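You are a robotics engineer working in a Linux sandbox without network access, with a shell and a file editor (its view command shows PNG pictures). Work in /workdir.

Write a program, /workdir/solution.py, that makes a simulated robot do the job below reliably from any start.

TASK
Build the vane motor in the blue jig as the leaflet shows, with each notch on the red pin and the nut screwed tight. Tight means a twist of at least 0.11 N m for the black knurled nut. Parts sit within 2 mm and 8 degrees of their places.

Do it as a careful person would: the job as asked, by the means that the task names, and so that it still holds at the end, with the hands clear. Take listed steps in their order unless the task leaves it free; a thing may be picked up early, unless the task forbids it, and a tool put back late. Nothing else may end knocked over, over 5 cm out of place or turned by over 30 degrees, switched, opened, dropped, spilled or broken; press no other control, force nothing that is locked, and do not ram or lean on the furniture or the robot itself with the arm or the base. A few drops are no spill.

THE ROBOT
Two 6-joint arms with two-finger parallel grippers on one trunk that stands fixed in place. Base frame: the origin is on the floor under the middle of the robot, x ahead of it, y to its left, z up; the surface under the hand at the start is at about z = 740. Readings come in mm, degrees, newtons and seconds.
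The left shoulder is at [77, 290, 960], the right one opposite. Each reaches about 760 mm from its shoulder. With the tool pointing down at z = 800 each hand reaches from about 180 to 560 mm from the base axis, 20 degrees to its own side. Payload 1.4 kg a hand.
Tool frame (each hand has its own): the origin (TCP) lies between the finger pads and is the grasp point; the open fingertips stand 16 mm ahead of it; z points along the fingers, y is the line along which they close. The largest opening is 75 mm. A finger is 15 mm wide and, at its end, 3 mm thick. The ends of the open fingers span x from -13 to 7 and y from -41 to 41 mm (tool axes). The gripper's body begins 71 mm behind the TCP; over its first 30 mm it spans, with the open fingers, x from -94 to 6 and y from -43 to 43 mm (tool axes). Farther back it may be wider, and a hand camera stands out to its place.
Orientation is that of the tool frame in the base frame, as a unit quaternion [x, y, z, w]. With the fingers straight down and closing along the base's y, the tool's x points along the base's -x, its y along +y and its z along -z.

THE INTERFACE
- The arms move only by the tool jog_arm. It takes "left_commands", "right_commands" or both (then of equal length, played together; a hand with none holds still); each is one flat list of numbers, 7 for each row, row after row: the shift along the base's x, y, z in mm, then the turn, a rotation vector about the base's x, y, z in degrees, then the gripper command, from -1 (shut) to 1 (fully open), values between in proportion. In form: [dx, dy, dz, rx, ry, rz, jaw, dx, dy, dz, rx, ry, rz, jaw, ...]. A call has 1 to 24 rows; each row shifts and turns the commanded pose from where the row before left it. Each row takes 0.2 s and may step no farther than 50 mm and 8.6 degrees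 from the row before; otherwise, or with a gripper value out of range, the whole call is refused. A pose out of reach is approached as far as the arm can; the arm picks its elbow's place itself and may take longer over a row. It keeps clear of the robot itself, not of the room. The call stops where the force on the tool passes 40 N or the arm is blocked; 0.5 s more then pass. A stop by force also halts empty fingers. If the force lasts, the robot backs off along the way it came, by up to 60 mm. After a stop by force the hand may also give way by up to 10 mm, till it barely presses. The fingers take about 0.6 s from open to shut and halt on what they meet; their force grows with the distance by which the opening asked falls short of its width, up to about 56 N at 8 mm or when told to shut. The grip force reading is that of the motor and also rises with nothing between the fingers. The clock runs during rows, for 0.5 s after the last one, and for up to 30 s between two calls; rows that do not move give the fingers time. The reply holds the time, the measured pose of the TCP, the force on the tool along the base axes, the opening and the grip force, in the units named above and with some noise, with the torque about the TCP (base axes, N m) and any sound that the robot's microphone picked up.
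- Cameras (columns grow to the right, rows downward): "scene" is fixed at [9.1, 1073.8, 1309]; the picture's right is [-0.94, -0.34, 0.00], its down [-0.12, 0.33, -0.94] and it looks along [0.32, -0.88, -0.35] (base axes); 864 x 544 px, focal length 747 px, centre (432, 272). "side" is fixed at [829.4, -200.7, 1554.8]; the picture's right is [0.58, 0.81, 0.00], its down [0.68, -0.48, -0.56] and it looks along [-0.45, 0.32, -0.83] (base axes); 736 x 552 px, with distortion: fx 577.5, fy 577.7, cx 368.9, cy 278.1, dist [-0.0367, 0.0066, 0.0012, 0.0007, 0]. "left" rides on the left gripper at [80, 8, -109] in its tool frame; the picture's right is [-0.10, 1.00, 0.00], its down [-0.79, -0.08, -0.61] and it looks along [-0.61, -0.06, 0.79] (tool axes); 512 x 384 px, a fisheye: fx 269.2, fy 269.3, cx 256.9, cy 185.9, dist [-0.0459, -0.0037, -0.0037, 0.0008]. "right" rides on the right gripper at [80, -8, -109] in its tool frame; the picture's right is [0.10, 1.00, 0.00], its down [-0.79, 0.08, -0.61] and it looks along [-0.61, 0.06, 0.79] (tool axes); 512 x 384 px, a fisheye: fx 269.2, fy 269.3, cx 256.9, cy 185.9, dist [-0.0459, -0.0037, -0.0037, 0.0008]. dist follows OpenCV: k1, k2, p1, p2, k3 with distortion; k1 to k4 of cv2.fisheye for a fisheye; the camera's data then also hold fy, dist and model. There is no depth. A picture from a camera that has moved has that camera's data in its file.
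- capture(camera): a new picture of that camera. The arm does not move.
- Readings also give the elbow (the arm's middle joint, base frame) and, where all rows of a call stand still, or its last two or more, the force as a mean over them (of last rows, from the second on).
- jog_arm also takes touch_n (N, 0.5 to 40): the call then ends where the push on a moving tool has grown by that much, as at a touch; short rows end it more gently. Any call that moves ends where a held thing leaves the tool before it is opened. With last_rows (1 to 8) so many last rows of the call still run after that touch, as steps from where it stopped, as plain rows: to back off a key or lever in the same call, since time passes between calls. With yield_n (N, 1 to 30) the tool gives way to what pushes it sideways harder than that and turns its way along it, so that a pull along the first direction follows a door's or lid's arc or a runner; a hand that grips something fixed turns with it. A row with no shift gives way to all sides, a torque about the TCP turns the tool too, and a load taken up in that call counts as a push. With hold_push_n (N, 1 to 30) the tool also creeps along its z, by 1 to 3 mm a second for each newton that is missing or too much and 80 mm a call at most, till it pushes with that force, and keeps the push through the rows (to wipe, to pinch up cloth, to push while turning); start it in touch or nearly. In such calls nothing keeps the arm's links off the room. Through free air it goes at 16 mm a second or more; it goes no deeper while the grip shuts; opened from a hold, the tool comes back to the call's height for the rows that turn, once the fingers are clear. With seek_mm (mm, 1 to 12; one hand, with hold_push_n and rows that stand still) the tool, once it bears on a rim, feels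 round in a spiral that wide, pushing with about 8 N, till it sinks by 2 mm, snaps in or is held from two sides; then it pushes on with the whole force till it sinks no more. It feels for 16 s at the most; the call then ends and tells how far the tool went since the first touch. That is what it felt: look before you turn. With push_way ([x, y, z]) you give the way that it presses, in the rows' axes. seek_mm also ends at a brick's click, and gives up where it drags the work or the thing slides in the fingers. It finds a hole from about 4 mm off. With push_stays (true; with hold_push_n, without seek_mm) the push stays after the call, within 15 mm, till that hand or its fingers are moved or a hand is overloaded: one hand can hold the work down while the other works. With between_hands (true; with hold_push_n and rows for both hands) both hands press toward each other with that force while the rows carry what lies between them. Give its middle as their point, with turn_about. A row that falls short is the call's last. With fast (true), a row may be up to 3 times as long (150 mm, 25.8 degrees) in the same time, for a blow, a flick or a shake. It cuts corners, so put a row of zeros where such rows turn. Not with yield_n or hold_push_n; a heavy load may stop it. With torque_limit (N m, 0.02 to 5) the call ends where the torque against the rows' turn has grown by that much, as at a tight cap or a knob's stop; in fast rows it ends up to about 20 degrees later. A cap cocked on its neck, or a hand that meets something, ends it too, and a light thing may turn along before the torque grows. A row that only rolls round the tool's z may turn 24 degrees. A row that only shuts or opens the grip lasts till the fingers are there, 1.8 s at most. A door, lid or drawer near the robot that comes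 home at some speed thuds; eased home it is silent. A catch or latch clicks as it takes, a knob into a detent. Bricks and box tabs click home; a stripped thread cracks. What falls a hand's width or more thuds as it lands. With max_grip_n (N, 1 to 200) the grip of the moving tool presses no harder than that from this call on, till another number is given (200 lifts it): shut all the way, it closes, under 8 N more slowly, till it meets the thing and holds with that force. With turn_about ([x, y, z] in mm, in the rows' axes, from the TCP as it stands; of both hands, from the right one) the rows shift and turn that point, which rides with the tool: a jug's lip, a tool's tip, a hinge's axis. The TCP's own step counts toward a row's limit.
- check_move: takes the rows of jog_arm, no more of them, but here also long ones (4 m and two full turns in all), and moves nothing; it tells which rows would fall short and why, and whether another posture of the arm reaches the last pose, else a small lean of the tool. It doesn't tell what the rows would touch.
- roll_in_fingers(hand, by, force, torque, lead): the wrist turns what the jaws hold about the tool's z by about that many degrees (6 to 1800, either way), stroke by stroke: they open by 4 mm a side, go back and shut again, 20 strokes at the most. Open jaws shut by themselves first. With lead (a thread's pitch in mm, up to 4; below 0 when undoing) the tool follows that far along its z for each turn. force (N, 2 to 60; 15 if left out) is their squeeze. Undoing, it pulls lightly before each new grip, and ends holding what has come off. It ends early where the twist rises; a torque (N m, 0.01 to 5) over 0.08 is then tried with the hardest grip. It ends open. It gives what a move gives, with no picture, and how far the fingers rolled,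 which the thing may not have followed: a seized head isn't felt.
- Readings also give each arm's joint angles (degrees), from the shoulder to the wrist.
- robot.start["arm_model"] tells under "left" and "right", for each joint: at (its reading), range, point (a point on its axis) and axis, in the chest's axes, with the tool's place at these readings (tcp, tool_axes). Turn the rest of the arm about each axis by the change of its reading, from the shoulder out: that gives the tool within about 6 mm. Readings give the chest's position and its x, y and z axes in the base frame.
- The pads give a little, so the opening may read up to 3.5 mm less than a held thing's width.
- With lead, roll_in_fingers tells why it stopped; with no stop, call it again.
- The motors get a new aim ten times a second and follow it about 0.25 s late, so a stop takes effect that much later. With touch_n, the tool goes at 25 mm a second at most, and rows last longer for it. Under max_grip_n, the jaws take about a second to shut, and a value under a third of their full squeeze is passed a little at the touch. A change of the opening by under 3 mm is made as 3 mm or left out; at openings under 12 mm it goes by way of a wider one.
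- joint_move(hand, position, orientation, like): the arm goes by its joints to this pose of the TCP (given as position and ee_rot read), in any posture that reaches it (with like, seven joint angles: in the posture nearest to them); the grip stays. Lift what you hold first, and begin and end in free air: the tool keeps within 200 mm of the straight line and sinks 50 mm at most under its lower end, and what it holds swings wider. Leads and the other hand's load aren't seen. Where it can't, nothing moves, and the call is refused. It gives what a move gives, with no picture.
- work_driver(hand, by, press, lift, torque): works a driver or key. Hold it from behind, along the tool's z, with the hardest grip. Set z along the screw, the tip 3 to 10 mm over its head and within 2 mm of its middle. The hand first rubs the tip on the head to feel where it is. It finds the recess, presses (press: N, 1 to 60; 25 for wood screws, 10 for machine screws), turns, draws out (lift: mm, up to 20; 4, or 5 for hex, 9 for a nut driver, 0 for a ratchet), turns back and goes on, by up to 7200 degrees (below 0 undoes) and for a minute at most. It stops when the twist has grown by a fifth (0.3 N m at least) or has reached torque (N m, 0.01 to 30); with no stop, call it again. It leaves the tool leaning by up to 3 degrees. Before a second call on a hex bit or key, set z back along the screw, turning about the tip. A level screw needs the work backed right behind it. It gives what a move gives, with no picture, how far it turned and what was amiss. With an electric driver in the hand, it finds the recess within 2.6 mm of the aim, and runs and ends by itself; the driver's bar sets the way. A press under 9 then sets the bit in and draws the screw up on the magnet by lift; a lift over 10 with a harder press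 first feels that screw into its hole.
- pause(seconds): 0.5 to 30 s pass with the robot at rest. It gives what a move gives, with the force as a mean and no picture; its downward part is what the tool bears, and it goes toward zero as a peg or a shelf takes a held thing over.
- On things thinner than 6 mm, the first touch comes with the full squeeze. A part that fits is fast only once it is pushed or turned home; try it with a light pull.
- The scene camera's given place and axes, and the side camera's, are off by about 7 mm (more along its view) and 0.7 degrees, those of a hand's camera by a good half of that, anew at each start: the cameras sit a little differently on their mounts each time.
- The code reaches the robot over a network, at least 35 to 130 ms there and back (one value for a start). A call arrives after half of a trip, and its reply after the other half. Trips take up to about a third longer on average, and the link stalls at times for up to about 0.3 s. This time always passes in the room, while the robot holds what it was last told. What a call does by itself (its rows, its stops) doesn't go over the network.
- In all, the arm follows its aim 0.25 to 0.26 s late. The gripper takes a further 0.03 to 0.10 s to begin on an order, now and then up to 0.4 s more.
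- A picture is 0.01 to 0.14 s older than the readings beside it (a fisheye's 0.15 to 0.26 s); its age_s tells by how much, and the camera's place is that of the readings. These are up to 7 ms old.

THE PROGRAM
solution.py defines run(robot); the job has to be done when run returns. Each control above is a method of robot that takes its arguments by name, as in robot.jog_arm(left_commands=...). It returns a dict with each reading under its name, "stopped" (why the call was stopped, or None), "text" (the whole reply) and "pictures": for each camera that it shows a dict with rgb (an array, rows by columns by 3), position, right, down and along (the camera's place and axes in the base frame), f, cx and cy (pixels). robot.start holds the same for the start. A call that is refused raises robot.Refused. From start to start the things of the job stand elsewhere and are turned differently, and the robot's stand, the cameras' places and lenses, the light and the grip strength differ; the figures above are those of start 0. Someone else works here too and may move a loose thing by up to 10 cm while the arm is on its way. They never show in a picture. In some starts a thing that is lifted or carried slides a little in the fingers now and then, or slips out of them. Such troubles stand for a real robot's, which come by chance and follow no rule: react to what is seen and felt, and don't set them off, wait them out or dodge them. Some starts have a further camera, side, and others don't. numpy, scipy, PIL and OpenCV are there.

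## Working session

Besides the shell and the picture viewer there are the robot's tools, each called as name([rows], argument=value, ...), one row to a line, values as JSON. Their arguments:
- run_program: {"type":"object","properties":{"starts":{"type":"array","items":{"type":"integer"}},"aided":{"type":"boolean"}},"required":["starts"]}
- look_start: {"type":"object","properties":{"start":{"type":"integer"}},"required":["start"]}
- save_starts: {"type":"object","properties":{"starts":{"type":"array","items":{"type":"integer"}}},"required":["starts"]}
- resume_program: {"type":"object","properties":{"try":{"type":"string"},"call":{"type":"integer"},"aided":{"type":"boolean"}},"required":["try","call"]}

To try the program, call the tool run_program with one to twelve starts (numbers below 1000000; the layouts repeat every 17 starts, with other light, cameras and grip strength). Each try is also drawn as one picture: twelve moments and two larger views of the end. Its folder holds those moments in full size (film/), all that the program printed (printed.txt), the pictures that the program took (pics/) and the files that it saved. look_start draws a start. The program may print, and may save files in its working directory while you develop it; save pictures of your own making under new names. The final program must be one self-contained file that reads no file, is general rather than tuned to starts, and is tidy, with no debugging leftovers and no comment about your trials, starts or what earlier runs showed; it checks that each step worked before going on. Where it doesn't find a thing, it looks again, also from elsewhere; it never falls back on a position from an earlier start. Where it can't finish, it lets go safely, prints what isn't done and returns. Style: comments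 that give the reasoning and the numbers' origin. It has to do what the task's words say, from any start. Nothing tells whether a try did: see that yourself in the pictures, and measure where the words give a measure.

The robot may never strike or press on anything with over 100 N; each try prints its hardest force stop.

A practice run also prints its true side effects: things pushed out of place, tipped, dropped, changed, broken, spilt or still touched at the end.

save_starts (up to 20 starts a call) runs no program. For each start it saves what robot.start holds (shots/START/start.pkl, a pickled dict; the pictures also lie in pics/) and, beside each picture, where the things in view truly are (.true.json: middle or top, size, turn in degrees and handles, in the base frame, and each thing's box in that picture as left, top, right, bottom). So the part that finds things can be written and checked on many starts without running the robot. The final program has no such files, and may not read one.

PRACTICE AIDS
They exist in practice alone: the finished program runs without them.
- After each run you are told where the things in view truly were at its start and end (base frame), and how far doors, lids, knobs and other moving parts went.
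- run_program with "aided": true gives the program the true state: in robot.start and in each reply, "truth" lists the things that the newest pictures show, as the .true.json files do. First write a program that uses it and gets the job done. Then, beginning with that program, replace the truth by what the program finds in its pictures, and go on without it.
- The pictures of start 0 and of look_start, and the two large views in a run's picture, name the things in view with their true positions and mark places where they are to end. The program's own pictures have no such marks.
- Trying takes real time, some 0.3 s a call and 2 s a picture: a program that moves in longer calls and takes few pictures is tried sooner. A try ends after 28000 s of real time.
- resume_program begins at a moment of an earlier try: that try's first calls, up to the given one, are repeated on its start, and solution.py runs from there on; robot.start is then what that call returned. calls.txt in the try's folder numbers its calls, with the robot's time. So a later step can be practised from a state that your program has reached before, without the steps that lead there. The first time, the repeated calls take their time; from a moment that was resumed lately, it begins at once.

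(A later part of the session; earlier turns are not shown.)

```bash
cd /workdir && cat src/d_bench.py src/e_plan.py
```

```text
# ---------------------------------------------------------------- finding things, and calibrating on the jig

CELL = 1.5  # of the maps of the bench
GRID = np.stack(np.meshgrid(np.arange(100, 760, CELL), np.arange(-440, 440, CELL), [0.0],
                            indexing='ij'), -1)[:, :, 0]
ON_BENCH = spread([6, 6, 1.5], [0.5, 0.5, 6])  # doubt about a thing that stands on the bench


def ring(inner, outer, length=0, yaw=0):
    """A kernel that averages over a ring, or with a length over a band round a line."""
    line = np.arange(-int((outer + length / 2) / CELL), int((outer + length / 2) / CELL) + 1) * CELL
    place = (line[:, None] + 1j * line) * np.exp(-1j * np.radians(yaw))
    distance = np.hypot(np.maximum(np.abs(place.real) - length / 2, 0), place.imag)
    kernel = (distance >= inner) & (distance <= outer)
    return np.float32(kernel / kernel.sum()), np.angle(place)


class Map:
    """A picture laid onto the level plane at some height over the bench.

    Colours are logarithms relative to the green bench's, so light and colour cast drop out.
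    """

    def __init__(self, picture, height):
        pixels = picture.project(GRID + UP * (TABLE + height))
        self.rgb = sample(picture.rgb, pixels)
        # What lies far off or at a slant is too coarse to count much.
        far = np.linalg.norm(GRID + UP * TABLE - picture.camera[:3, 3], axis=2)
        self.weight = sample(picture.free, pixels) * np.float32(np.minimum(300 / far, 1) ** 4)
        colour = np.log(self.rgb + 8)
        near = self.weight > 0.5 * self.weight.max()
        if near.any():
            green = 2 * colour[..., 1] - colour[..., 0] - colour[..., 2]
            colour -= np.median(colour[near & (green >= np.percentile(green[near], 75))], axis=0)
        self.light = colour.mean(2)
        self.warm = colour[..., 0] - colour[..., 2]
        self.bare = np.float32((self.light < 0.45) & (np.abs(self.warm) < 0.2))
        self.edges = edge_field(self.rgb, 0.8)

    def mean(self, layer, *band):
        kernel = ring(*band)[0]
        seen = self.weight > 0
        return (cv2.filter2D(layer * seen, -1, kernel)
                / np.maximum(cv2.filter2D(np.float32(seen), -1, kernel), 0.6))

    def circle(self, radius):
        """Near 1 at the middle of a circular edge of this radius."""
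        kernel, angle = ring(radius - CELL / 2, radius + CELL / 2)
        edges = self.edges * (self.weight > 0)[..., None]
        return -(cv2.filter2D(edges[..., 0], -1, np.float32(kernel * np.cos(2 * angle)))
                 - cv2.filter2D(edges[..., 1], -1, np.float32(kernel * np.sin(2 * angle))))


# For each shape: the height of its top face, and how much each place of a map looks like it.
# The rotor's slots are edges that run across a circle of 14 mm, and so count below zero.
LOOKS = {
    JIG: (15, lambda m: ramp(m.mean(m.warm, 50, 75) - m.mean(m.warm, 0, 40), 0.1, 1.5)),
    HOLDER: (15, lambda m: np.max([m.mean(m.light, 0, 20, 145, yaw) - m.mean(np.abs(m.light), 34, 44, 145, yaw)
                                   for yaw in range(0, 180, 12)], axis=0) * 1.5),
    LOWER_PLATE: (10, lambda m: m.circle(29) * ramp(m.mean(m.warm, 17, 26), 0.1, 0.4)),
    BEARING: (8, lambda m: m.circle(14) * ramp(m.mean(m.warm, 8.5, 11.5) - m.mean(m.warm, 17, 22), 0, 0.2)
              * ramp(m.mean(m.warm, 17, 25), 0.6, 0.3)),
    CYLINDER: (24, lambda m: (m.circle(29) + cv2.dilate(m.circle(22.4), np.ones((3, 3)))) / 2
               * ramp(m.mean(np.abs(m.warm), 17, 27), 0.5, 0.2)),
    ROTOR: (49.5, lambda m: (m.circle(19.7) - m.circle(14)) * ramp(np.abs(m.mean(m.warm, 8, 18)), 0.6, 0.3)),
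    NUT: (16, lambda m: m.circle(13.4) * ramp(m.mean(m.light, 0, 12), 0.1, -0.4)),
}
LOOKS[UPPER_PLATE] = LOOKS[LOWER_PLATE]


def candidates(shape, pictures, count, taken=()):
    """The places that look most like the shape in all the pictures together."""
    height, likeness = LOOKS[shape]
    score = weight = 0
    for picture in pictures:
        view = Map(picture, height)
        like = likeness(view)
        if shape.radius < 30:  # the leaflet's drawings of parts have no bench round them
            like = like * ramp(view.mean(view.bare, 32, 48), 0.15, 0.4)
        # The widening lets pictures agree that are a few millimetres at odds.
        score = score + cv2.dilate(np.float32(like), np.ones((3, 3))) * view.weight
        weight = weight + view.weight
    score = cv2.GaussianBlur(score / (weight + 0.3), (0, 0), 1.2)
    for thing in taken:
        if thing.frame[2, 3] < TABLE + 2:
            score[thing.shape.covers(carry(inverse(thing.frame), GRID))] = 0
    places = []
    while len(places) < count and score.max() > 0.1:
        place = GRID.reshape(-1, 3)[score.argmax()]
        places.append((score.max(), upright(*place[:2], TABLE)))
        score[np.linalg.norm(GRID - place, axis=2) < min(1.6 * shape.radius, 70)] = 0
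    return places


class Calibration:
    """Works out both arms' errors, and the jig's place, from pictures of the jig and the fingers."""

    def __init__(self, arms):
        self.arms, self.jig, self.sightings = arms, None, []

    def add(self, picture, fit, of_jig):
        seen = inverse(picture.camera) @ fit.frame
        # Neighbouring samples err alike, hence 1.5 pixels where each is good to a fifth.
        noise = 1.5 ** 2 * np.linalg.inv(fit.information + np.diag(1 / spread(50, 20) ** 2))
        self.sightings.append((picture.arm, picture.joints, seen, noise, of_jig))
        for _ in range(2 if len(self.sightings) > 12 else 4):
            self.improve()
        picture.locate()

    def improve(self):
        """One Gauss-Newton step for the errors of both arms and the jig's x, y and yaw."""
        size = len(ERROR_SIZES)
        prior = 1 / np.r_[ERROR_SIZES, ERROR_SIZES, 100, 100, 1] ** 2
        normal = np.diag(prior)
        pull = -prior * np.r_[self.arms[0].errors, self.arms[1].errors, 0, 0, 0]
        for arm, joints, seen, noise, of_jig in self.sightings:
            tool = arm.truly(joints)
            camera = tool @ arm.eye()
            thing = camera @ seen
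            slopes = np.zeros((6, len(prior)))
            own = slopes[:, size * self.arms.index(arm):]
            own[:, EYE] = lever(thing[:3, 3] - camera[:3, 3]) @ np.kron(np.eye(2), tool[:3, :3])
            if of_jig:
                turns = lever(thing[:3, 3] - tool[:3, 3]) @ arm.chain(arm.true_joints(joints))[1]
                own[:, OFFSET], own[:, SAG], own[:3, BASE] = turns, turns * arm.levers(joints), np.eye(3)
                slopes[[0, 1, 5], [-3, -2, -1]] = -1
                noise = noise + np.radians(0.15) ** 2 * turns @ turns.T  # the joints' play
            error = gap(thing, self.jig if of_jig else tool)
            weight = np.linalg.inv(noise + np.diag(spread(0.25, 0.1) ** 2))
            normal += slopes.T @ weight @ slopes
            pull += slopes.T @ weight @ error
        step = np.linalg.solve(normal, pull)
        for arm, change in zip(self.arms, (step[:size], step[size:-3])):
            arm.errors = arm.errors + change
        if self.jig is not None:
            self.jig = moved(self.jig, np.r_[step[-3:-1], 0, 0, 0, step[-1]])

    def see_fingers(self, picture):
        """The open fingers' outline tells where the camera sits on the hand."""
        picture.locate()
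        fits = [Fit(picture.fingers, picture.tool @ pose((x, y, 0)), [picture], spread(4, 0.5), reach=6)
                for x in (-3, 0, 3) for y in (-3, 0, 3)]
        fit = max(fits, key=lambda f: f.support)
        if fit.support > 0.6:
            self.add(picture, fit, False)
        return fit

    def see_jig(self, picture, guesses, blockers=()):
        """Fits the jig where the arm's errors are still large; it must show its red pin."""
        picture.locate()
        fits = [Fit(JIG, guess, [picture], spread(15, 3), blockers=blockers, reach=6) for guess in guesses]
        fit = max(fits, key=lambda f: f.support)
        pin = picture.colours(carry(fit.frame, [[*RED_PIN, z] for z in range(30, 62, 4)]))
        red = (pin[:, 0] > 1.15 * pin[:, 1]).mean()
        if fit.count < 200 or fit.support < 0.5 or red < 0.3:
            return None
        if self.jig is None:
            self.jig = upright(*fit.frame[:2, 3], TABLE, yaw_of(fit.frame))
        self.add(picture, fit, True)
        return fit

    def seek_jig(self, picture):
        """Looks for the jig anywhere in one picture, or near its place once that is known."""
        picture.locate()
        if self.jig is not None:
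            known = any(arm is picture.arm and of_jig for arm, *_, of_jig in self.sightings)
            if picture.shows(carry(self.jig, JIG.points)).mean() < 0.5:
                return None
            return self.see_jig(picture, search(JIG, self.jig, [picture], 14 if known else 50, 2.5,
                                                (0,) if known else (-5, 0, 5))[:2])
        for _, place in candidates(JIG, [picture], 2):
            found = search(JIG, place, [picture], 15, 2.5, range(0, 180, 5))[:2]
            fit = self.see_jig(picture, [f @ upright(0, 0, 0, yaw) for f in found for yaw in (0, 180)])
            if fit:
                return fit
        return None


# ---------------------------------------------------------------- planning the grips

class Part:
    """How a shape is held.

    width: across the fingers. tips: how far the fingertips stay over its foot.
    period: the turn after which it is the same again (0 if it is round).
    """

    def __init__(self, width, tips, period):
        self.width, self.tips, self.period = width, tips, period
        self.open = min(75, width + 14)


PARTS = {BEARING: Part(28, 3, 0), LOWER_PLATE: Part(58, 3, 360), UPPER_PLATE: Part(58, 3, 360),
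         CYLINDER: Part(58, 12, 360), ROTOR: Part(39.4, 34, 90), VANE: Part(4, 14, 180),
         NUT: Part(26.8, 7, 0)}
LEANS = (0, 8, 16, 24, 30, 36)  # beyond these the camera comes down among the parts


class Grip:
    """An arm, and the tool's pose in the frame of the thing that it holds."""

    def __init__(self, arm, shape, yaw, lean, across):
        """across: where the thing's axis crosses the fingertips' edge, along the tool's x."""
        self.arm, self.shape, self.lean = arm, shape, lean
        axes = tool_axes(yaw, lean)
        tip = axes @ [across, 0, 16]
        corner = axes @ [Fingers.FRONT, 0, 16]
        self.hold = pose([-tip[0], -tip[1], PARTS[shape].tips - corner[2]], axes)

    def cost(self, frame, rises, opening, obstacles, margin=3.0):
        """How awkward it is to hold the thing there and at these heights over it; inf if it can't be."""
        tool = frame @ self.hold
        cost = 0
        for rise in rises[::-1]:
            joints = self.arm.joints_for(raised(tool, rise), margin)
            if joints is None:
                return np.inf
            room = np.degrees(np.minimum(joints - self.arm.limits[0], self.arm.limits[1] - joints))
            cost = max(cost, ramp(room[2], 50, 15) + ramp(room.min(), 10, 3))
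        tips = frame[2, 3] + rises[0] + PARTS[self.shape].tips
        near = obstacles[(obstacles[:, 2] > tips) & (np.linalg.norm(obstacles - tool[:3, 3], axis=1) < 200)]
        near = carry(inverse(raised(tool, rises[0])), np.r_[near, [[0, 0, 0]]])
        clear = min(Fingers(width).clearance(near) for width in (opening, PARTS[self.shape].width))
        return np.inf if clear < 1.5 else cost + 3 * ramp(clear, 6, 1.5)


class Seat:
    """Where a thing is to go, with three heights over that place.

    clear: its foot passes over all that is near. gate: it meets a close fit. loose: it is let go.
    """

    def __init__(self, frame, clear=0.0, gate=0.0, loose=0.0):
        self.frame, self.clear, self.gate, self.loose = frame, clear, gate, loose

    def at(self, frame):
        return Seat(frame, self.clear, self.gate, self.loose)

    def span(self):
        return self.loose, self.clear + 6


class Way:
    """One move of a thing: the grip, and the seat, turned the way that the thing arrives."""

    def __init__(self, cost, thing=None, grip=None, seat=None):
        self.cost, self.thing, self.grip, self.seat = cost, thing, grip, seat


def best_way(arms, thing, seat, obstacles, limit=np.inf):
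    """The least awkward way to take the thing to the seat in one go."""
    shape, part, best = thing.shape, PARTS[thing.shape], Way(limit)
    yaws = (0, 180) if shape is VANE else range(0, 360, 6)
    for lean in LEANS:
        # A round thing touches each finger along one upright line. A leaning finger reaches
        # lowest with its front corner, so that line is brought nearer to it. A flat vane can
        # be held by either corner, which keeps the fingers away from the rotor's shaft.
        for across in (1, 6, -4, 9) if shape is VANE else (1 + lean / 12,):
            for arm in arms:
                if lean / 20 >= best.cost:
                    break
                grips = [Grip(arm, shape, yaw, lean, across) for yaw in yaws]
                takes = [lean / 20 + grip.cost(thing.frame, (0, 20), part.open, obstacles)
                         + 0.2 * np.abs((thing.frame @ grip.hold)[0, 1]) for grip in grips]
                for k in np.argsort(takes)[:None if part.period else 1]:
                    for turn in range(0, 360, part.period or 6):
                        if takes[k] < best.cost:
                            frame = seat.frame @ upright(0, 0, 0, turn)
                            cost = takes[k] + grips[k].cost(frame, seat.span(), part.width + 6, obstacles)
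                            if cost < best.cost:
                                best = Way(cost, thing, grips[k], seat.at(frame))
    return best if best.grip else Way(np.inf)
```

```bash
cd /workdir && cat src/f_survey.py src/g_job.py
```

```text
# ---------------------------------------------------------------- what lies where

# Poses from which the left hand sees its half of the bench: x, y, z, yaw and lean.
# They keep clear of a leaflet that stands as near as 500 mm. The right hand's are mirrored.
OVERVIEWS = ((250, 180, 950, 0, 0), (370, 160, 940, -10, 5), (450, 140, 930, -15, 15), (400, 60, 930, -35, 15))
PARKED = (250, 330, 950, 0, 0)
LOOSE = (HOLDER, LOWER_PLATE, UPPER_PLATE, BEARING, BEARING, CYLINDER, ROTOR, NUT)


def own_pose(arm, x, y, z, yaw, lean):
    return pose((x, y * arm.side, z), tool_axes(yaw * arm.side, lean))


def best_views(thing, pictures, count):
    """The pictures that show most of a thing from nearest by."""
    def merit(picture):
        shown = picture.shows(carry(thing.frame, thing.shape.points)).mean()
        return shown ** 2 / np.linalg.norm(picture.camera[:3, 3] - thing.frame[:3, 3]) ** 2
    return sorted(pictures, key=merit)[::-1][:count]


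def locate(shape, guess, picture, span, turned=True, blockers=()):
    """Fits a thing that stands on the bench within span of the guess, at any yaw if it may have turned."""
    period = 360 if shape is HOLDER else PARTS[shape].period
    step = max(1.2, np.linalg.norm(picture.camera[:3, 3] - guess[:3, 3]) / 130)
    rough = range(0, period, 5 if shape is HOLDER else 15) if turned and shape in (HOLDER, ROTOR) else (0,)
    fit = max((Fit(shape, frame, [picture], ON_BENCH, blockers=blockers)
               for frame in search(shape, guess, [picture], span, step, rough)[:3]), key=lambda f: f.support)
    if turned and period == 360 and shape is not HOLDER:
        fit = max((Fit(shape, frame, [picture], ON_BENCH, blockers=blockers)
                   for frame in search(shape, fit.frame, [picture], 2, 1, range(0, 360, 3), 400)[:3]),
                  key=lambda f: f.support)
    return fit


class Bench:
    """Keeps the jig, the parts in it, and the loose things."""

    def __init__(self, arms):
        self.arms, self.calibration = arms, Calibration(arms)
        self.loose, self.built, self.back = [], [], 0.0

    def stack(self, jig):
        """The parts built in so far, for a pose of the jig."""
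        return [Thing(part.shape, jig @ part.frame) for part in self.built]

    def things(self, but=None):
        jig = self.calibration.jig
        return [Thing(JIG, jig), *self.stack(jig), *(t for t in self.loose if t is not but)]

    def obstacles(self, but=None):
        """Points on all things, and on a wall that stands and leans as the leaflet may."""
        wall = [[self.back + 0.73 * height, y, TABLE + height]
                for height in range(0, 260, 10) for y in range(-300, 300, 15)]
        return np.concatenate([carry(t.frame, t.shape.seen_from(np.array([300, 0, 3000.0]))[0])
                               for t in self.things(but)] + [wall])

    def park(self, arm):
        if apart(arm.tool(), own_pose(arm, *PARKED)) > 40:
            arm.travel(own_pose(arm, *PARKED))

    def call(self, arm):
        """Makes room for one arm to work."""
        self.park(self.arms[arm is self.arms[0]])

    def overview(self, arm):
        self.call(arm)
        arm.set_jaw(75)
        pictures = []
        for view in OVERVIEWS:
            arm.travel(own_pose(arm, *view))
            pictures.append(arm.look())
        return pictures

    def calibrate(self, arm):
        """Takes pictures of the fingers and the jig from many sides; returns them all."""
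        pictures = self.overview(arm)
        for picture in pictures:
            self.calibration.see_fingers(picture)
        for picture in pictures[::-1]:
            self.calibration.seek_jig(picture)
        if self.calibration.jig is None:
            return pictures
        for view in self.views_of(arm, raised(self.calibration.jig, 20), 4):
            arm.travel(view)
            pictures.append(arm.look())
            fit = self.calibration.seek_jig(pictures[-1])
            print('  jig view', view[:3, 3].round(), fit and (fit.count, round(fit.support, 2), gap(fit.frame, self.calibration.jig)[:3].round(1)))  # DEBUG
        return pictures

    def views_of(self, arm, target, count):
        """Poses at a safe height that show the target beside the fingertips, from far-apart sides."""
        views = []
        for yaw in range(-135, 136, 15):
            for lean in (0, 15, 30):
                axes = tool_axes(yaw, lean)
                eye, sight = axes @ arm.mount[:3, 3], axes @ [-0.37, 0, 0.93]
                distance = (SAFE + 30 + eye[2] - target[2, 3]) / -sight[2]
                view = pose(target[:3, 3] - distance * sight - eye, axes)
                if arm.joints_for(view, 6) is not None:
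                    views.append((yaw, lean, view))
        chosen = views[:1]
        while len(chosen) < min(count, len(views)):
            chosen.append(max(views, key=lambda v: min(np.hypot(v[0] - c[0], 2 * (v[1] - c[1])) for c in chosen)))
        return [view for *_, view in sorted(chosen, key=lambda v: v[0])]

    def spot(self, shape, pictures, but=None):
        """The thing of this shape that the pictures show best and that is not known yet."""
        best, others = (0.2, None), self.things(but)
        for score, place in candidates(shape, pictures, 3, others):
            fits = [locate(shape, place, picture, 20 if shape is HOLDER else 6, blockers=others)
                    for picture in best_views(Thing(shape, place), pictures, 2)]
            merit = score + np.mean([f.support for f in fits]) - 0.5
            if shape is LOWER_PLATE or shape is UPPER_PLATE:
                merit += (1 if shape is UPPER_PLATE else -1) * (self.pocket(fits[0].frame, pictures) - 0.5)
            print('   ', shape.name, place[:2, 3], round(score, 2), [(round(f.support, 2), round(yaw_of(f.frame))) for f in fits], round(merit, 2))  # DEBUG
            if merit > best[0]:
                best = merit, max(fits, key=lambda f: f.support).frame
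        return best[1]

    @staticmethod
    def pocket(frame, pictures):
        """How well the rim of a bearing pocket shows on a plate."""
        return np.mean([Fit(UPPER_PLATE, frame, [picture], ON_BENCH).support_of(3)
                        for picture in best_views(Thing(UPPER_PLATE, frame), pictures, 3)])

    def survey(self):
        """Calibrates both arms and finds every loose thing."""
        pictures = [picture for arm in self.arms for picture in self.calibrate(arm)]
        if self.calibration.jig is None:
            raise Trouble('the jig is not in sight')
        for picture in pictures:
            picture.locate()
        for shape in LOOSE:
            frame = self.spot(shape, pictures)
            if frame is None:
                raise Trouble(f'the {shape.name} is not in sight')
            self.loose.append(Thing(shape, upright(*frame[:2, 3], TABLE, yaw_of(frame))))
        self.holder = self.loose[0]
        for seat in VANE_SEATS:
            self.loose.append(Thing(VANE, self.holder.frame @ seat))
            self.loose[-1].seat = seat
        # The leaflet stands behind everything; its foot is taken to be 15 mm beyond the farthest thing.
        self.back = 15 + max(carry(t.frame, t.shape.points)[:, 0].max() for t in self.things())


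# ---------------------------------------------------------------- the job

def stacked(height, clear, gate, loose=0.0):
    """A seat on the jig's axis, from heights over the bench."""
    return Seat(upright(0, 0, height), clear - height, gate - height, loose)


# The leaflet's order. The posts end at 67, the rotor's body at 57.5, its shaft at 70.5, its thread at 84.
STEPS = [(BEARING, stacked(20, 67, 24, 1.5)), (LOWER_PLATE, stacked(24, 67, 67)), (ROTOR, stacked(8, 34, 34)),
         (CYLINDER, stacked(34, 84, 67)), *[(VANE, None)] * 4, (UPPER_PLATE, stacked(58, 84, 70.5)),
         (BEARING, stacked(64, 84, 70.5)), (NUT, stacked(72, 84, 84, 10))]


def report(twist):  # DEBUG
    return (twist * [1, 1, 1, 57.3, 57.3, 57.3]).round(1)  # DEBUG


class Hand:
    """One arm's dealings with one thing: taking it, carrying it and seating it."""

    def __init__(self, bench, way):
        self.bench, self.thing, self.grip, self.seat = bench, way.thing, way.grip, way.seat
        self.arm, self.shape, self.part = way.grip.arm, way.thing.shape, PARTS[way.thing.shape]
        self.held = inverse(self.grip.hold)  # the thing in the tool frame
        self.jig = bench.calibration.jig

    def sight(self, span):
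        """Looks at the thing where it stands."""
        picture, thing = self.arm.look(), self.thing
        if self.shape is VANE:
            holder = self.bench.holder
            fit = locate(HOLDER, holder.frame, picture, span, False)
            holder.frame = fit.frame
            frame = fit.frame @ thing.seat
        else:
            fit = locate(self.shape, thing.frame, picture, span, span > 4, self.bench.things(thing))
            frame = fit.frame
        turn = wrapped(yaw_of(frame) - yaw_of(thing.frame), self.part.period) if self.part.period else 0
        frame = upright(*frame[:3, 3], yaw_of(thing.frame) + turn)
        print('   sight', fit.count, round(fit.support, 2), report(gap(thing.frame, frame)), 'z', round(frame[2, 3], 1))  # DEBUG
        if fit.support < 0.5:
            raise Trouble(f'the {self.shape.name} is not where it was')
        thing.frame = frame

    def take(self):
        arm, hold = self.arm, self.grip.hold
        self.bench.call(arm)
        arm.set_jaw(75)
        arm.travel(raised(self.thing.frame @ hold, SAFE - TABLE - self.part.tips))
        self.sight(12)
        arm.set_jaw(self.part.open)
        arm.line(raised(self.thing.frame @ hold, self.shape.high[2] - self.part.tips + 8))
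        self.sight(5)
        arm.settle(raised(self.thing.frame @ hold, self.shape.high[2] - self.part.tips + 8), within=(2, 4, 1.5))
        arm.line(raised(self.thing.frame @ hold, 1.5), 40)
        self.sight(3)
        arm.settle(self.thing.frame @ hold, within=(0.8, 0.7, 0.8))
        before = inverse(arm.tool()) @ self.thing.frame
        arm.grip(0)
        self.held = before
        self.held[1, 3] = 0
        print('   gripped', arm.opening, arm.reply[arm.hand + '_finger_force'], report(gap(inverse(hold), before)))  # DEBUG
        self.see_held(arm.look())
        arm.line(raised(arm.tool(), 20), 40)
        self.see_held(arm.look())

    def see_held(self, picture):
        """Measures how the thing sits in the fingers. It can slide along the pads and swing between them."""
        if not self.part.width - 4.5 < self.arm.opening < self.part.width + 2:
            raise Trouble(f'the {self.shape.name} is not in the fingers')
        doubt = spread([1, 0.5, 0.7], [0.7, 2, 1.5])
        fit = Fit(self.shape, picture.tool @ self.held, [picture], doubt, picture.tool[:3, :3])
        held = inverse(picture.tool) @ fit.frame
        print('   held', fit.count, round(fit.support, 2), report(gap(self.held, held)), 'total', report(gap(inverse(self.grip.hold), held)))  # DEBUG
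        LOG.notes.append(('held', len(LOG.log), self.shape.name, inverse(picture.camera) @ fit.frame))  # DEBUG
        self.held = held

    def see_jig(self, picture, holding=True):
        blockers = self.bench.stack(self.jig) + [Thing(self.shape, picture.tool @ self.held)] * holding
        fit = Fit(JIG, self.jig, [picture], spread(3, 0.7), blockers=blockers, reach=6)
        print('   jig', fit.count, round(fit.support, 2), report(gap(self.jig, fit.frame)), 'tilt', round(tilt_of(fit.frame), 2))  # DEBUG
        LOG.notes.append(('jig', len(LOG.log), 'jig', inverse(picture.camera) @ fit.frame))  # DEBUG
        self.jig = fit.frame

    def target(self, rise):
        """The tool's pose that holds the thing this far over its seat."""
        return self.jig @ raised(self.place, rise) @ inverse(self.held)

    def miss(self):
        """How far the thing is from its seat, as a twist."""
        return gap(self.jig @ self.place, self.arm.tool() @ self.held)

    def align(self, rise, level):
        for attempt in range(5):
            picture = self.arm.look()
            self.see_held(picture)
            self.see_jig(picture)
            miss = self.miss()
            print('  align', round(rise, 1), report(miss))  # DEBUG
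            if np.hypot(*miss[:2]) < level and abs(miss[2] - rise) < 2 * level + 0.5 and np.abs(miss[3:]).max() < 0.03:
                return
            self.arm.settle(self.target(rise), self.held[:3, 3], (0.6 * level, 2 * level, 1.2))

    def wiggle(self, force):
        """Presses lightly and circles, until the thing sinks or has roamed 2 mm."""
        arm, point = self.arm, self.held[:3, 3]
        start = self.miss()
        for side in (1.0, 1.5, 2.0, 2.6, 3.3):
            centre = arm.reaching(self.target(self.miss()[2]))
            ring = [centre + arm.pushing([side * np.cos(a), side * np.sin(a), -force], point)
                    for a in np.arange(1, 11) * np.pi / 4]
            arm.send(ring)
            miss = self.miss()
            print('    wiggle', side, report(miss), arm.reply[arm.hand + '_ft_force'])  # DEBUG
            if miss[2] < start[2] - 2 or miss[2] < self.seat.loose + 0.7:
                return True
        return False

    def lower(self):
        arm = self.arm
        while (rise := self.miss()[2]) > self.seat.loose + 0.7:
            goal = max(rise - 7, self.seat.loose - 0.7)
            arm.line(self.target(goal), 20)
            print('  lower', round(goal, 1), report(self.miss()), arm.reply[arm.hand + '_ft_force'])  # DEBUG
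            if self.miss()[2] > max(rise - 2, self.seat.loose + 0.7):
                self.see_held(arm.look())  # DEBUG
                if not self.wiggle(4):
                    return False
        return True

    def put(self):
        arm, seat = self.arm, self.seat
        self.place = inverse(self.jig) @ seat.frame
        arm.travel(self.target(seat.clear + 8), self.part.tips)
        self.align(seat.clear + 8, 1.5)
        for attempt in range(4):
            arm.line(self.target(seat.gate + 2), 30)
            self.align(seat.gate + 2, 0.5)
            if self.lower():
                break
            arm.line(self.target(seat.gate + 5), 30)
        else:
            raise Trouble(f'the {self.shape.name} does not go in')
        picture = arm.look()
        self.see_held(picture)
        self.see_jig(picture)
        print('  in', report(self.miss()))  # DEBUG
        if self.shape is NUT:
            return
        arm.relax()
        arm.grip(self.part.width + 9)
        arm.line(raised(arm.tool(), self.shape.high[2] - self.part.tips + 10), 40)
        arm.grip(75)
        picture = arm.look()
        self.see_jig(picture, False)
        fit = Fit(self.shape, self.jig @ self.place, [picture], spread([1, 1, 3], [2, 2, 5]),
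                  blockers=[Thing(JIG, self.jig), *self.bench.stack(self.jig)])
        print('  placed', fit.count, round(fit.support, 2), report(gap(self.jig @ self.place, fit.frame)))  # DEBUG
        LOG.notes.append(('placed', len(LOG.log), self.shape.name, inverse(picture.camera) @ fit.frame))  # DEBUG
        self.bench.loose.remove(self.thing)
        self.bench.built.append(Thing(self.shape, inverse(self.jig) @ fit.frame if self.shape is ROTOR else self.place))


class Job:
    def __init__(self, robot):
        self.arms = [Arm(robot, hand) for hand in ('left', 'right')]
        self.bench = Bench(self.arms)

    def plan(self, shape, seat):
        bench, jig = self.bench, self.bench.calibration.jig
        things = [thing for thing in bench.loose if thing.shape is shape]
        if shape is VANE:
            rotor = bench.built[2].frame
            slots = [rotor @ upright(0, 0, 26.2, yaw) @ upright(14.7, 0, 0) for yaw in range(0, 360, 90)]
            seats = [Seat(jig @ slot, 23.3, 23.3, 16.5) for slot in slots
                     if all(apart(slot, part.frame) > 5 for part in bench.built)]
        else:
            seats = [seat.at(jig @ seat.frame)]
        ways = [[best_way(self.arms, thing, seat, bench.obstacles(thing)) for seat in seats] for thing in things]
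        order = min(itertools.permutations(range(len(things)), len(seats)),
                    key=lambda order: sum(min(ways[t][s].cost, 20) for s, t in enumerate(order)))
        way = min((ways[t][s] for s, t in enumerate(order)), key=lambda way: way.cost)
        if way.grip is None:
            raise Trouble(f'no arm can bring the {shape.name} to the jig')
        return way

    def build(self):
        if not self.bench.loose:
            self.bench.survey()
        while len(self.bench.built) < len(STEPS):
            checkpoint(self)  # DEBUG
            way = self.plan(*STEPS[len(self.bench.built)])
            print('==', way.thing.shape.name, 'call', len(LOG.log), way.grip.arm.hand, 'lean', way.grip.lean, 'cost', round(way.cost, 1), 'at', way.thing.frame[:2, 3].round(), 'yaws', [round(yaw_of(f @ way.grip.hold @ np.diag([-1, 1, -1, 1.]))) for f in (way.thing.frame, way.seat.frame)])  # DEBUG
            hand = Hand(self.bench, way)
            hand.take()
            hand.put()
            if way.thing.shape is NUT:
                break


def run(robot):
    job = Job(robot) if not RESUME else resumed(robot)
    try:
        job.build()
    except Trouble as trouble:
        print('Not done:', trouble)
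```

```bash
cd /workdir && cat build.py dev/wrap.py dev/off.py dev/t14.py dev/t15.py lay.py mont.py; ls start0 start0/pics shots/0 shots/0/pics
```

```text
"""build.py [final | RUN CALL] [extra=file]: joins src/*.py into solution.py"""
import sys,glob,base64,zlib,re
args=[a for a in sys.argv[1:] if '=' not in a]; extra=[a.split('=')[1] for a in sys.argv[1:] if a.startswith('extra=')]
s=''.join(open(f).read() for f in sorted(glob.glob('src/*.py')))
if args==['final']:
    s=''.join(l for l in s.splitlines(True) if not l.rstrip().endswith('# DEBUG')).replace(' if not RESUME else resumed(robot)','')
    s=re.sub(r'\n{4,}','\n\n\n',s)
else:
    s=s.replace('print(','_say(').replace("_say('Not done","_tell('Not done")
    s+='\nRESUME=%r\n'%((int(args[1]),base64.b64encode(zlib.compress(open(f'runs/{args[0]}/ck_{args[1]}.pkl','rb').read()))) if args else None,)
    s+="_F=[]\ndef _say(*a,**k):\n    if not _F: _F.append(open('trace.txt','w'))\n    print(*a,file=_F[0],flush=True,**k)\ndef _tell(*a): _say(*a); print(*a)\n"
    s+=''.join(open(f).read().replace('print(','_say(') for f in extra)+open('dev/wrap.py').read()
open('solution.py','w').write(s); compile(s,'solution.py','exec')


# ======== practice wrapper ========
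import pickle as _pk, traceback as _tb, time as _time, io as _io
np.set_printoptions(suppress=True,linewidth=200)
class _Log:
    def __init__(s,robot): s.r=robot; s.start=robot.start; s.Refused=robot.Refused; s.log=[]; s.notes=[]; s.base=0; s.start0=robot.start
    def __getattr__(s,name):
        f=getattr(s.r,name)
        def g(**k):
            r=f(**k); s.log.append((name,k,r)); return r
        return g
def _named(): return {k:v for k,v in globals().items() if isinstance(v,Shape) or (isinstance(v,type) and v.__module__==Shape.__module__)}
class _P(_pk.Pickler):
    def persistent_id(s,o):
        if o is LOG: return 'LOG'
        if isinstance(o,(Shape,type)): return next((k for k,v in _named().items() if v is o),None)
    def reducer_override(s,o):
        import copyreg
        if type(o) in _named().values() and not isinstance(o,Shape): return (copyreg._reconstructor,(type(o),object,None),o.__dict__)
        return NotImplemented
class _U(_pk.Unpickler):
    def persistent_load(s,k): return globals()[k]
def checkpoint(job):
    with open('ck_%d.pkl'%(LOG.base+len(LOG.log)),'wb') as f: _P(f).dump((job,LOG.start0))
def resumed(robot):
    import base64,zlib
    job,LOG.start0=_U(_io.BytesIO(zlib.decompress(base64.b64decode(RESUME[1])))).load(); LOG.base=RESUME[0]
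    return job
_run=run
def run(robot):
    global LOG
    LOG=_Log(robot); t=_time.process_time()
    LOG.start0={k:({c:{a:b for a,b in p.items() if a!='rgb'} for c,p in v.items()} if k=='pictures' else v) for k,v in robot.start.items()}
    try: _run(LOG)
    except Exception: _tb.print_exc()
    print('calls',len(LOG.log),'cpu %.0f'%(_time.process_time()-t))
    _pk.dump((LOG.start0,LOG.log,LOG.notes),open('log.pkl','wb'))
import pickle,time,sys,glob,re
for f in sorted(glob.glob('/workdir/src/*.py')): exec(compile(open(f).read(),f,'exec'))
np.set_printoptions(precision=2,suppress=True,linewidth=200)
def load(run):
    st,log,notes=pickle.load(open(f'/workdir/runs/{run}/log.pkl','rb'))
    class R: start=st
    arms=[Arm(R,h) for h in('left','right')]; pics=[]
    for i,(name,k,r) in enumerate(log):
        if name=='capture':
            A=arms[k['camera']=='right']; p=Picture(A,r['pictures'][A.hand]); p.call=i+1; pics.append(p)
        elif 'left_position' in r:
            for A in arms: A.take(r)
    return st,log,notes,arms,pics
def draw(p,items,centre=None,half=90,scale=4,gamma=.7):
    if centre is None: x0,y0,x1,y1=0,0,512,280
    else:
        u=p.project(np.array(centre,float)[None])[0]; x0=int(np.clip(u[0]-half,0,512-2*half)); y0=int(np.clip(u[1]-half,0,384-2*half)); x1,y1=x0+2*half,y0+2*half
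    im=cv2.resize(((p.rgb[y0:y1,x0:x1]/255)**gamma*255).astype(np.uint8),None,fx=scale,fy=scale,interpolation=cv2.INTER_CUBIC)
    for k,(sh,fr,*bl) in enumerate(items):
        P=usable_edges(sh,fr,p,bl[0] if bl else ())[0]
        for u in p.project(carry(fr,P))[::2]: cv2.circle(im,tuple(int(v) for v in np.round((u-[x0,y0]+.5)*scale-.5)),1,[(255,0,255),(0,255,0),(255,255,0)][k%3],-1)
    return im
def save(ims,cols,name='/workdir/pics/f.png'):
    ims=list(ims)
    while len(ims)%cols: ims.append(ims[0]*0)
    cv2.imwrite(name,np.vstack([np.hstack(ims[i:i+cols]) for i in range(0,len(ims),cols)])[...,::-1])
exec(open('dev/off.py').read())
import json
JG=[(500,100),(500,104),(500,-50),(466,3),(350,98),(400,100),(492,46),(455,106),(447,95),(352,95),(500,0),(441,-4),(549,152),(457,142),(489,137),(449,110),(403,155)]
def truth(s):
    T={}
    for f in glob.glob(f'/workdir/shots/{s}/pics/*.true.json'):
        d=json.load(open(f)); d=d if isinstance(d,list) else d.get('things',d)
        for t in d: T[(t['name'],tuple(t.get('centre',t.get('middle',[0,0,0]))))]=t
    out=[]
    for (n,c),t in T.items():
        sh={'ball bearing':BEARING,'black knurled nut':NUT,'bronze end plate':LOWER_PLATE if t.get('tilt',0)>90 else UPPER_PLATE,'dark motor cylinder':CYLINDER,'slotted rotor':ROTOR,'fibre vane':VANE,'nylon parts holder':HOLDER}.get(n)
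        if sh: out.append(Thing(sh,upright(c[0],c[1],744 if sh is VANE else 740,t['yaw']+(wrapped(-90-t['yaw'],180)*0-90 if sh is HOLDER else 180))))
    return out
if __name__=='__main__':
  for s in map(int,sys.argv[1:]):
    class R: start=pickle.load(open(f'shots/{s}/start.pkl','rb'))
    arms=[Arm(R,h) for h in('left','right')]; T=truth(s); jig=Thing(JIG,upright(*JG[s],740,90)); t0=time.time()
    wall=max(carry(t.frame,t.shape.points)[:,0].max() for t in T+[jig])+15
    W=np.array([[wall+.73*h,y,740+h] for h in range(0,260,10) for y in range(-300,300,15)])
    out=[]; done=[jig]
    fmt=lambda w:'%s%d/%d %.1f'%(w.grip.arm.hand[0],w.grip.lean,np.round(yaw_of(w.seat.frame@w.grip.hold@np.diag([-1,1,-1,1.]))),w.cost) if w.grip else '-'
    obs=lambda th:np.concatenate([carry(t.frame,t.shape.seen_from(np.array([300,0,3000.]))[0]) for t in T+done if t is not th]+[W])
    for sh,z,en in ((BEARING,20,4),(LOWER_PLATE,24,43),(ROTOR,8,26),(CYLINDER,34,50),(VANE,0,0),(UPPER_PLATE,58,26),(BEARING,64,20),(NUT,72,12)):
        if sh is VANE:
            slots=[Seat(jig.frame@upright(0,0,34,90*k)@upright(14.7,0,0),23.5,23.5,16.5) for k in range(4)]
            for th in sorted([t for t in T if t.shape is VANE],key=lambda t:t.frame[0,3]):
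                ob=obs(th); out.append('|'+','.join(fmt(best_way(arms,th,x,ob)) for x in slots))
            continue
        seat=Seat(jig.frame@upright(0,0,z),en,en,1.5*(sh is BEARING))
        w,th=min(((best_way(arms,th,seat,obs(th)),th) for th in T if th.shape is sh),key=lambda x:x[0].cost)
        if w.cost>2.5: out.append(sh.name[:3]+':'+fmt(w))
        T.remove(th); th.frame=seat.frame; done.append(th)
    print(s,' '.join(out),'%.0fs'%(time.time()-t0),flush=True)
exec(open('dev/off.py').read())
for s in sys.argv[1:]:
    st,log,notes,arms,pics=load('006_start'+s); t=time.time()
    B=Bench(arms); 
    def cal(arm):
        P=[p for p in pics if p.arm is arm]
        for p in P: B.calibration.see_fingers(p)
        for p in P[::-1]: B.calibration.seek_jig(p)
        return P
    B.calibrate=cal; B.survey(); print(time.time()-t)
    print([(t['name'][-6:],t['centre'][:2],wrapped(t['yaw']+180)) for t in log[3][2].get('truth',[]) if any(k in t['name'] for k in('plate','cyl','rotor','nylon'))])
import json,glob,pickle
for s in range(17):
    th={}
    for f in glob.glob(f'shots/{s}/pics/*.true.json'):
        for t in json.load(open(f))['things']:
            th[(t['name'],tuple(t['centre']))]=t
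    st=pickle.load(open(f'shots/{s}/start.pkl','rb'))
    print('== start',s,[c for c in ('scene','side','left','right') if c in st['pictures']], st['left_position'],st['right_position'],st['chest position'], st['pictures']['scene']['position'])
    for k in sorted(th):
        t=th[k]
        if any(w in t['name'] for w in ('bearing','plate','cylinder','rotor','vane','nut','holder','jig','leaf')):
            print('   ',t['name'],t['centre'],t['size'],t['yaw'],t['tilt'],{k:v for k,v in t.items() if k not in('name','centre','size','yaw','tilt','box','foot_top_z')})
import sys,cv2,numpy as np
# usage: mont.py out scale cols [crop=x0,y0,x1,y1] files...
out,sc,cols=sys.argv[1],float(sys.argv[2]),int(sys.argv[3]); fs=sys.argv[4:]
crop=None
if fs[0].startswith('crop='): crop=[int(v) for v in fs[0][5:].split(',')]; fs=fs[1:]
ims=[]
for f in fs:
    im=cv2.imread(f)
    if crop: im=im[crop[1]:crop[3],crop[0]:crop[2]]
    im=cv2.resize(im,None,fx=sc,fy=sc,interpolation=cv2.INTER_CUBIC if sc>1 else cv2.INTER_AREA)
    cv2.putText(im,f.split('/')[-1][:-4],(4,14),0,0.5,(0,255,255),1)
    ims.append(im)
H=max(i.shape[0] for i in ims);W=max(i.shape[1] for i in ims)
ims=[cv2.copyMakeBorder(i,0,H-i.shape[0],0,W-i.shape[1],0) for i in ims]
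while len(ims)%cols: ims.append(ims[0]*0)
cv2.imwrite(out,np.vstack([np.hstack(ims[i:i+cols]) for i in range(0,len(ims),cols)]))
shots/0:
pics
start.pkl

shots/0/pics:
000_left.json
000_left.png
000_left.true.json
000_right.json
000_right.png
000_right.true.json
000_scene.json
000_scene.png
000_scene.true.json
000_side.json
000_side.png
000_side.true.json

start0:
pics

start0/pics:
000_left.json
000_left.png
000_right.json
000_right.png
000_scene.json
000_scene.png
000_side.json
000_side.png
```

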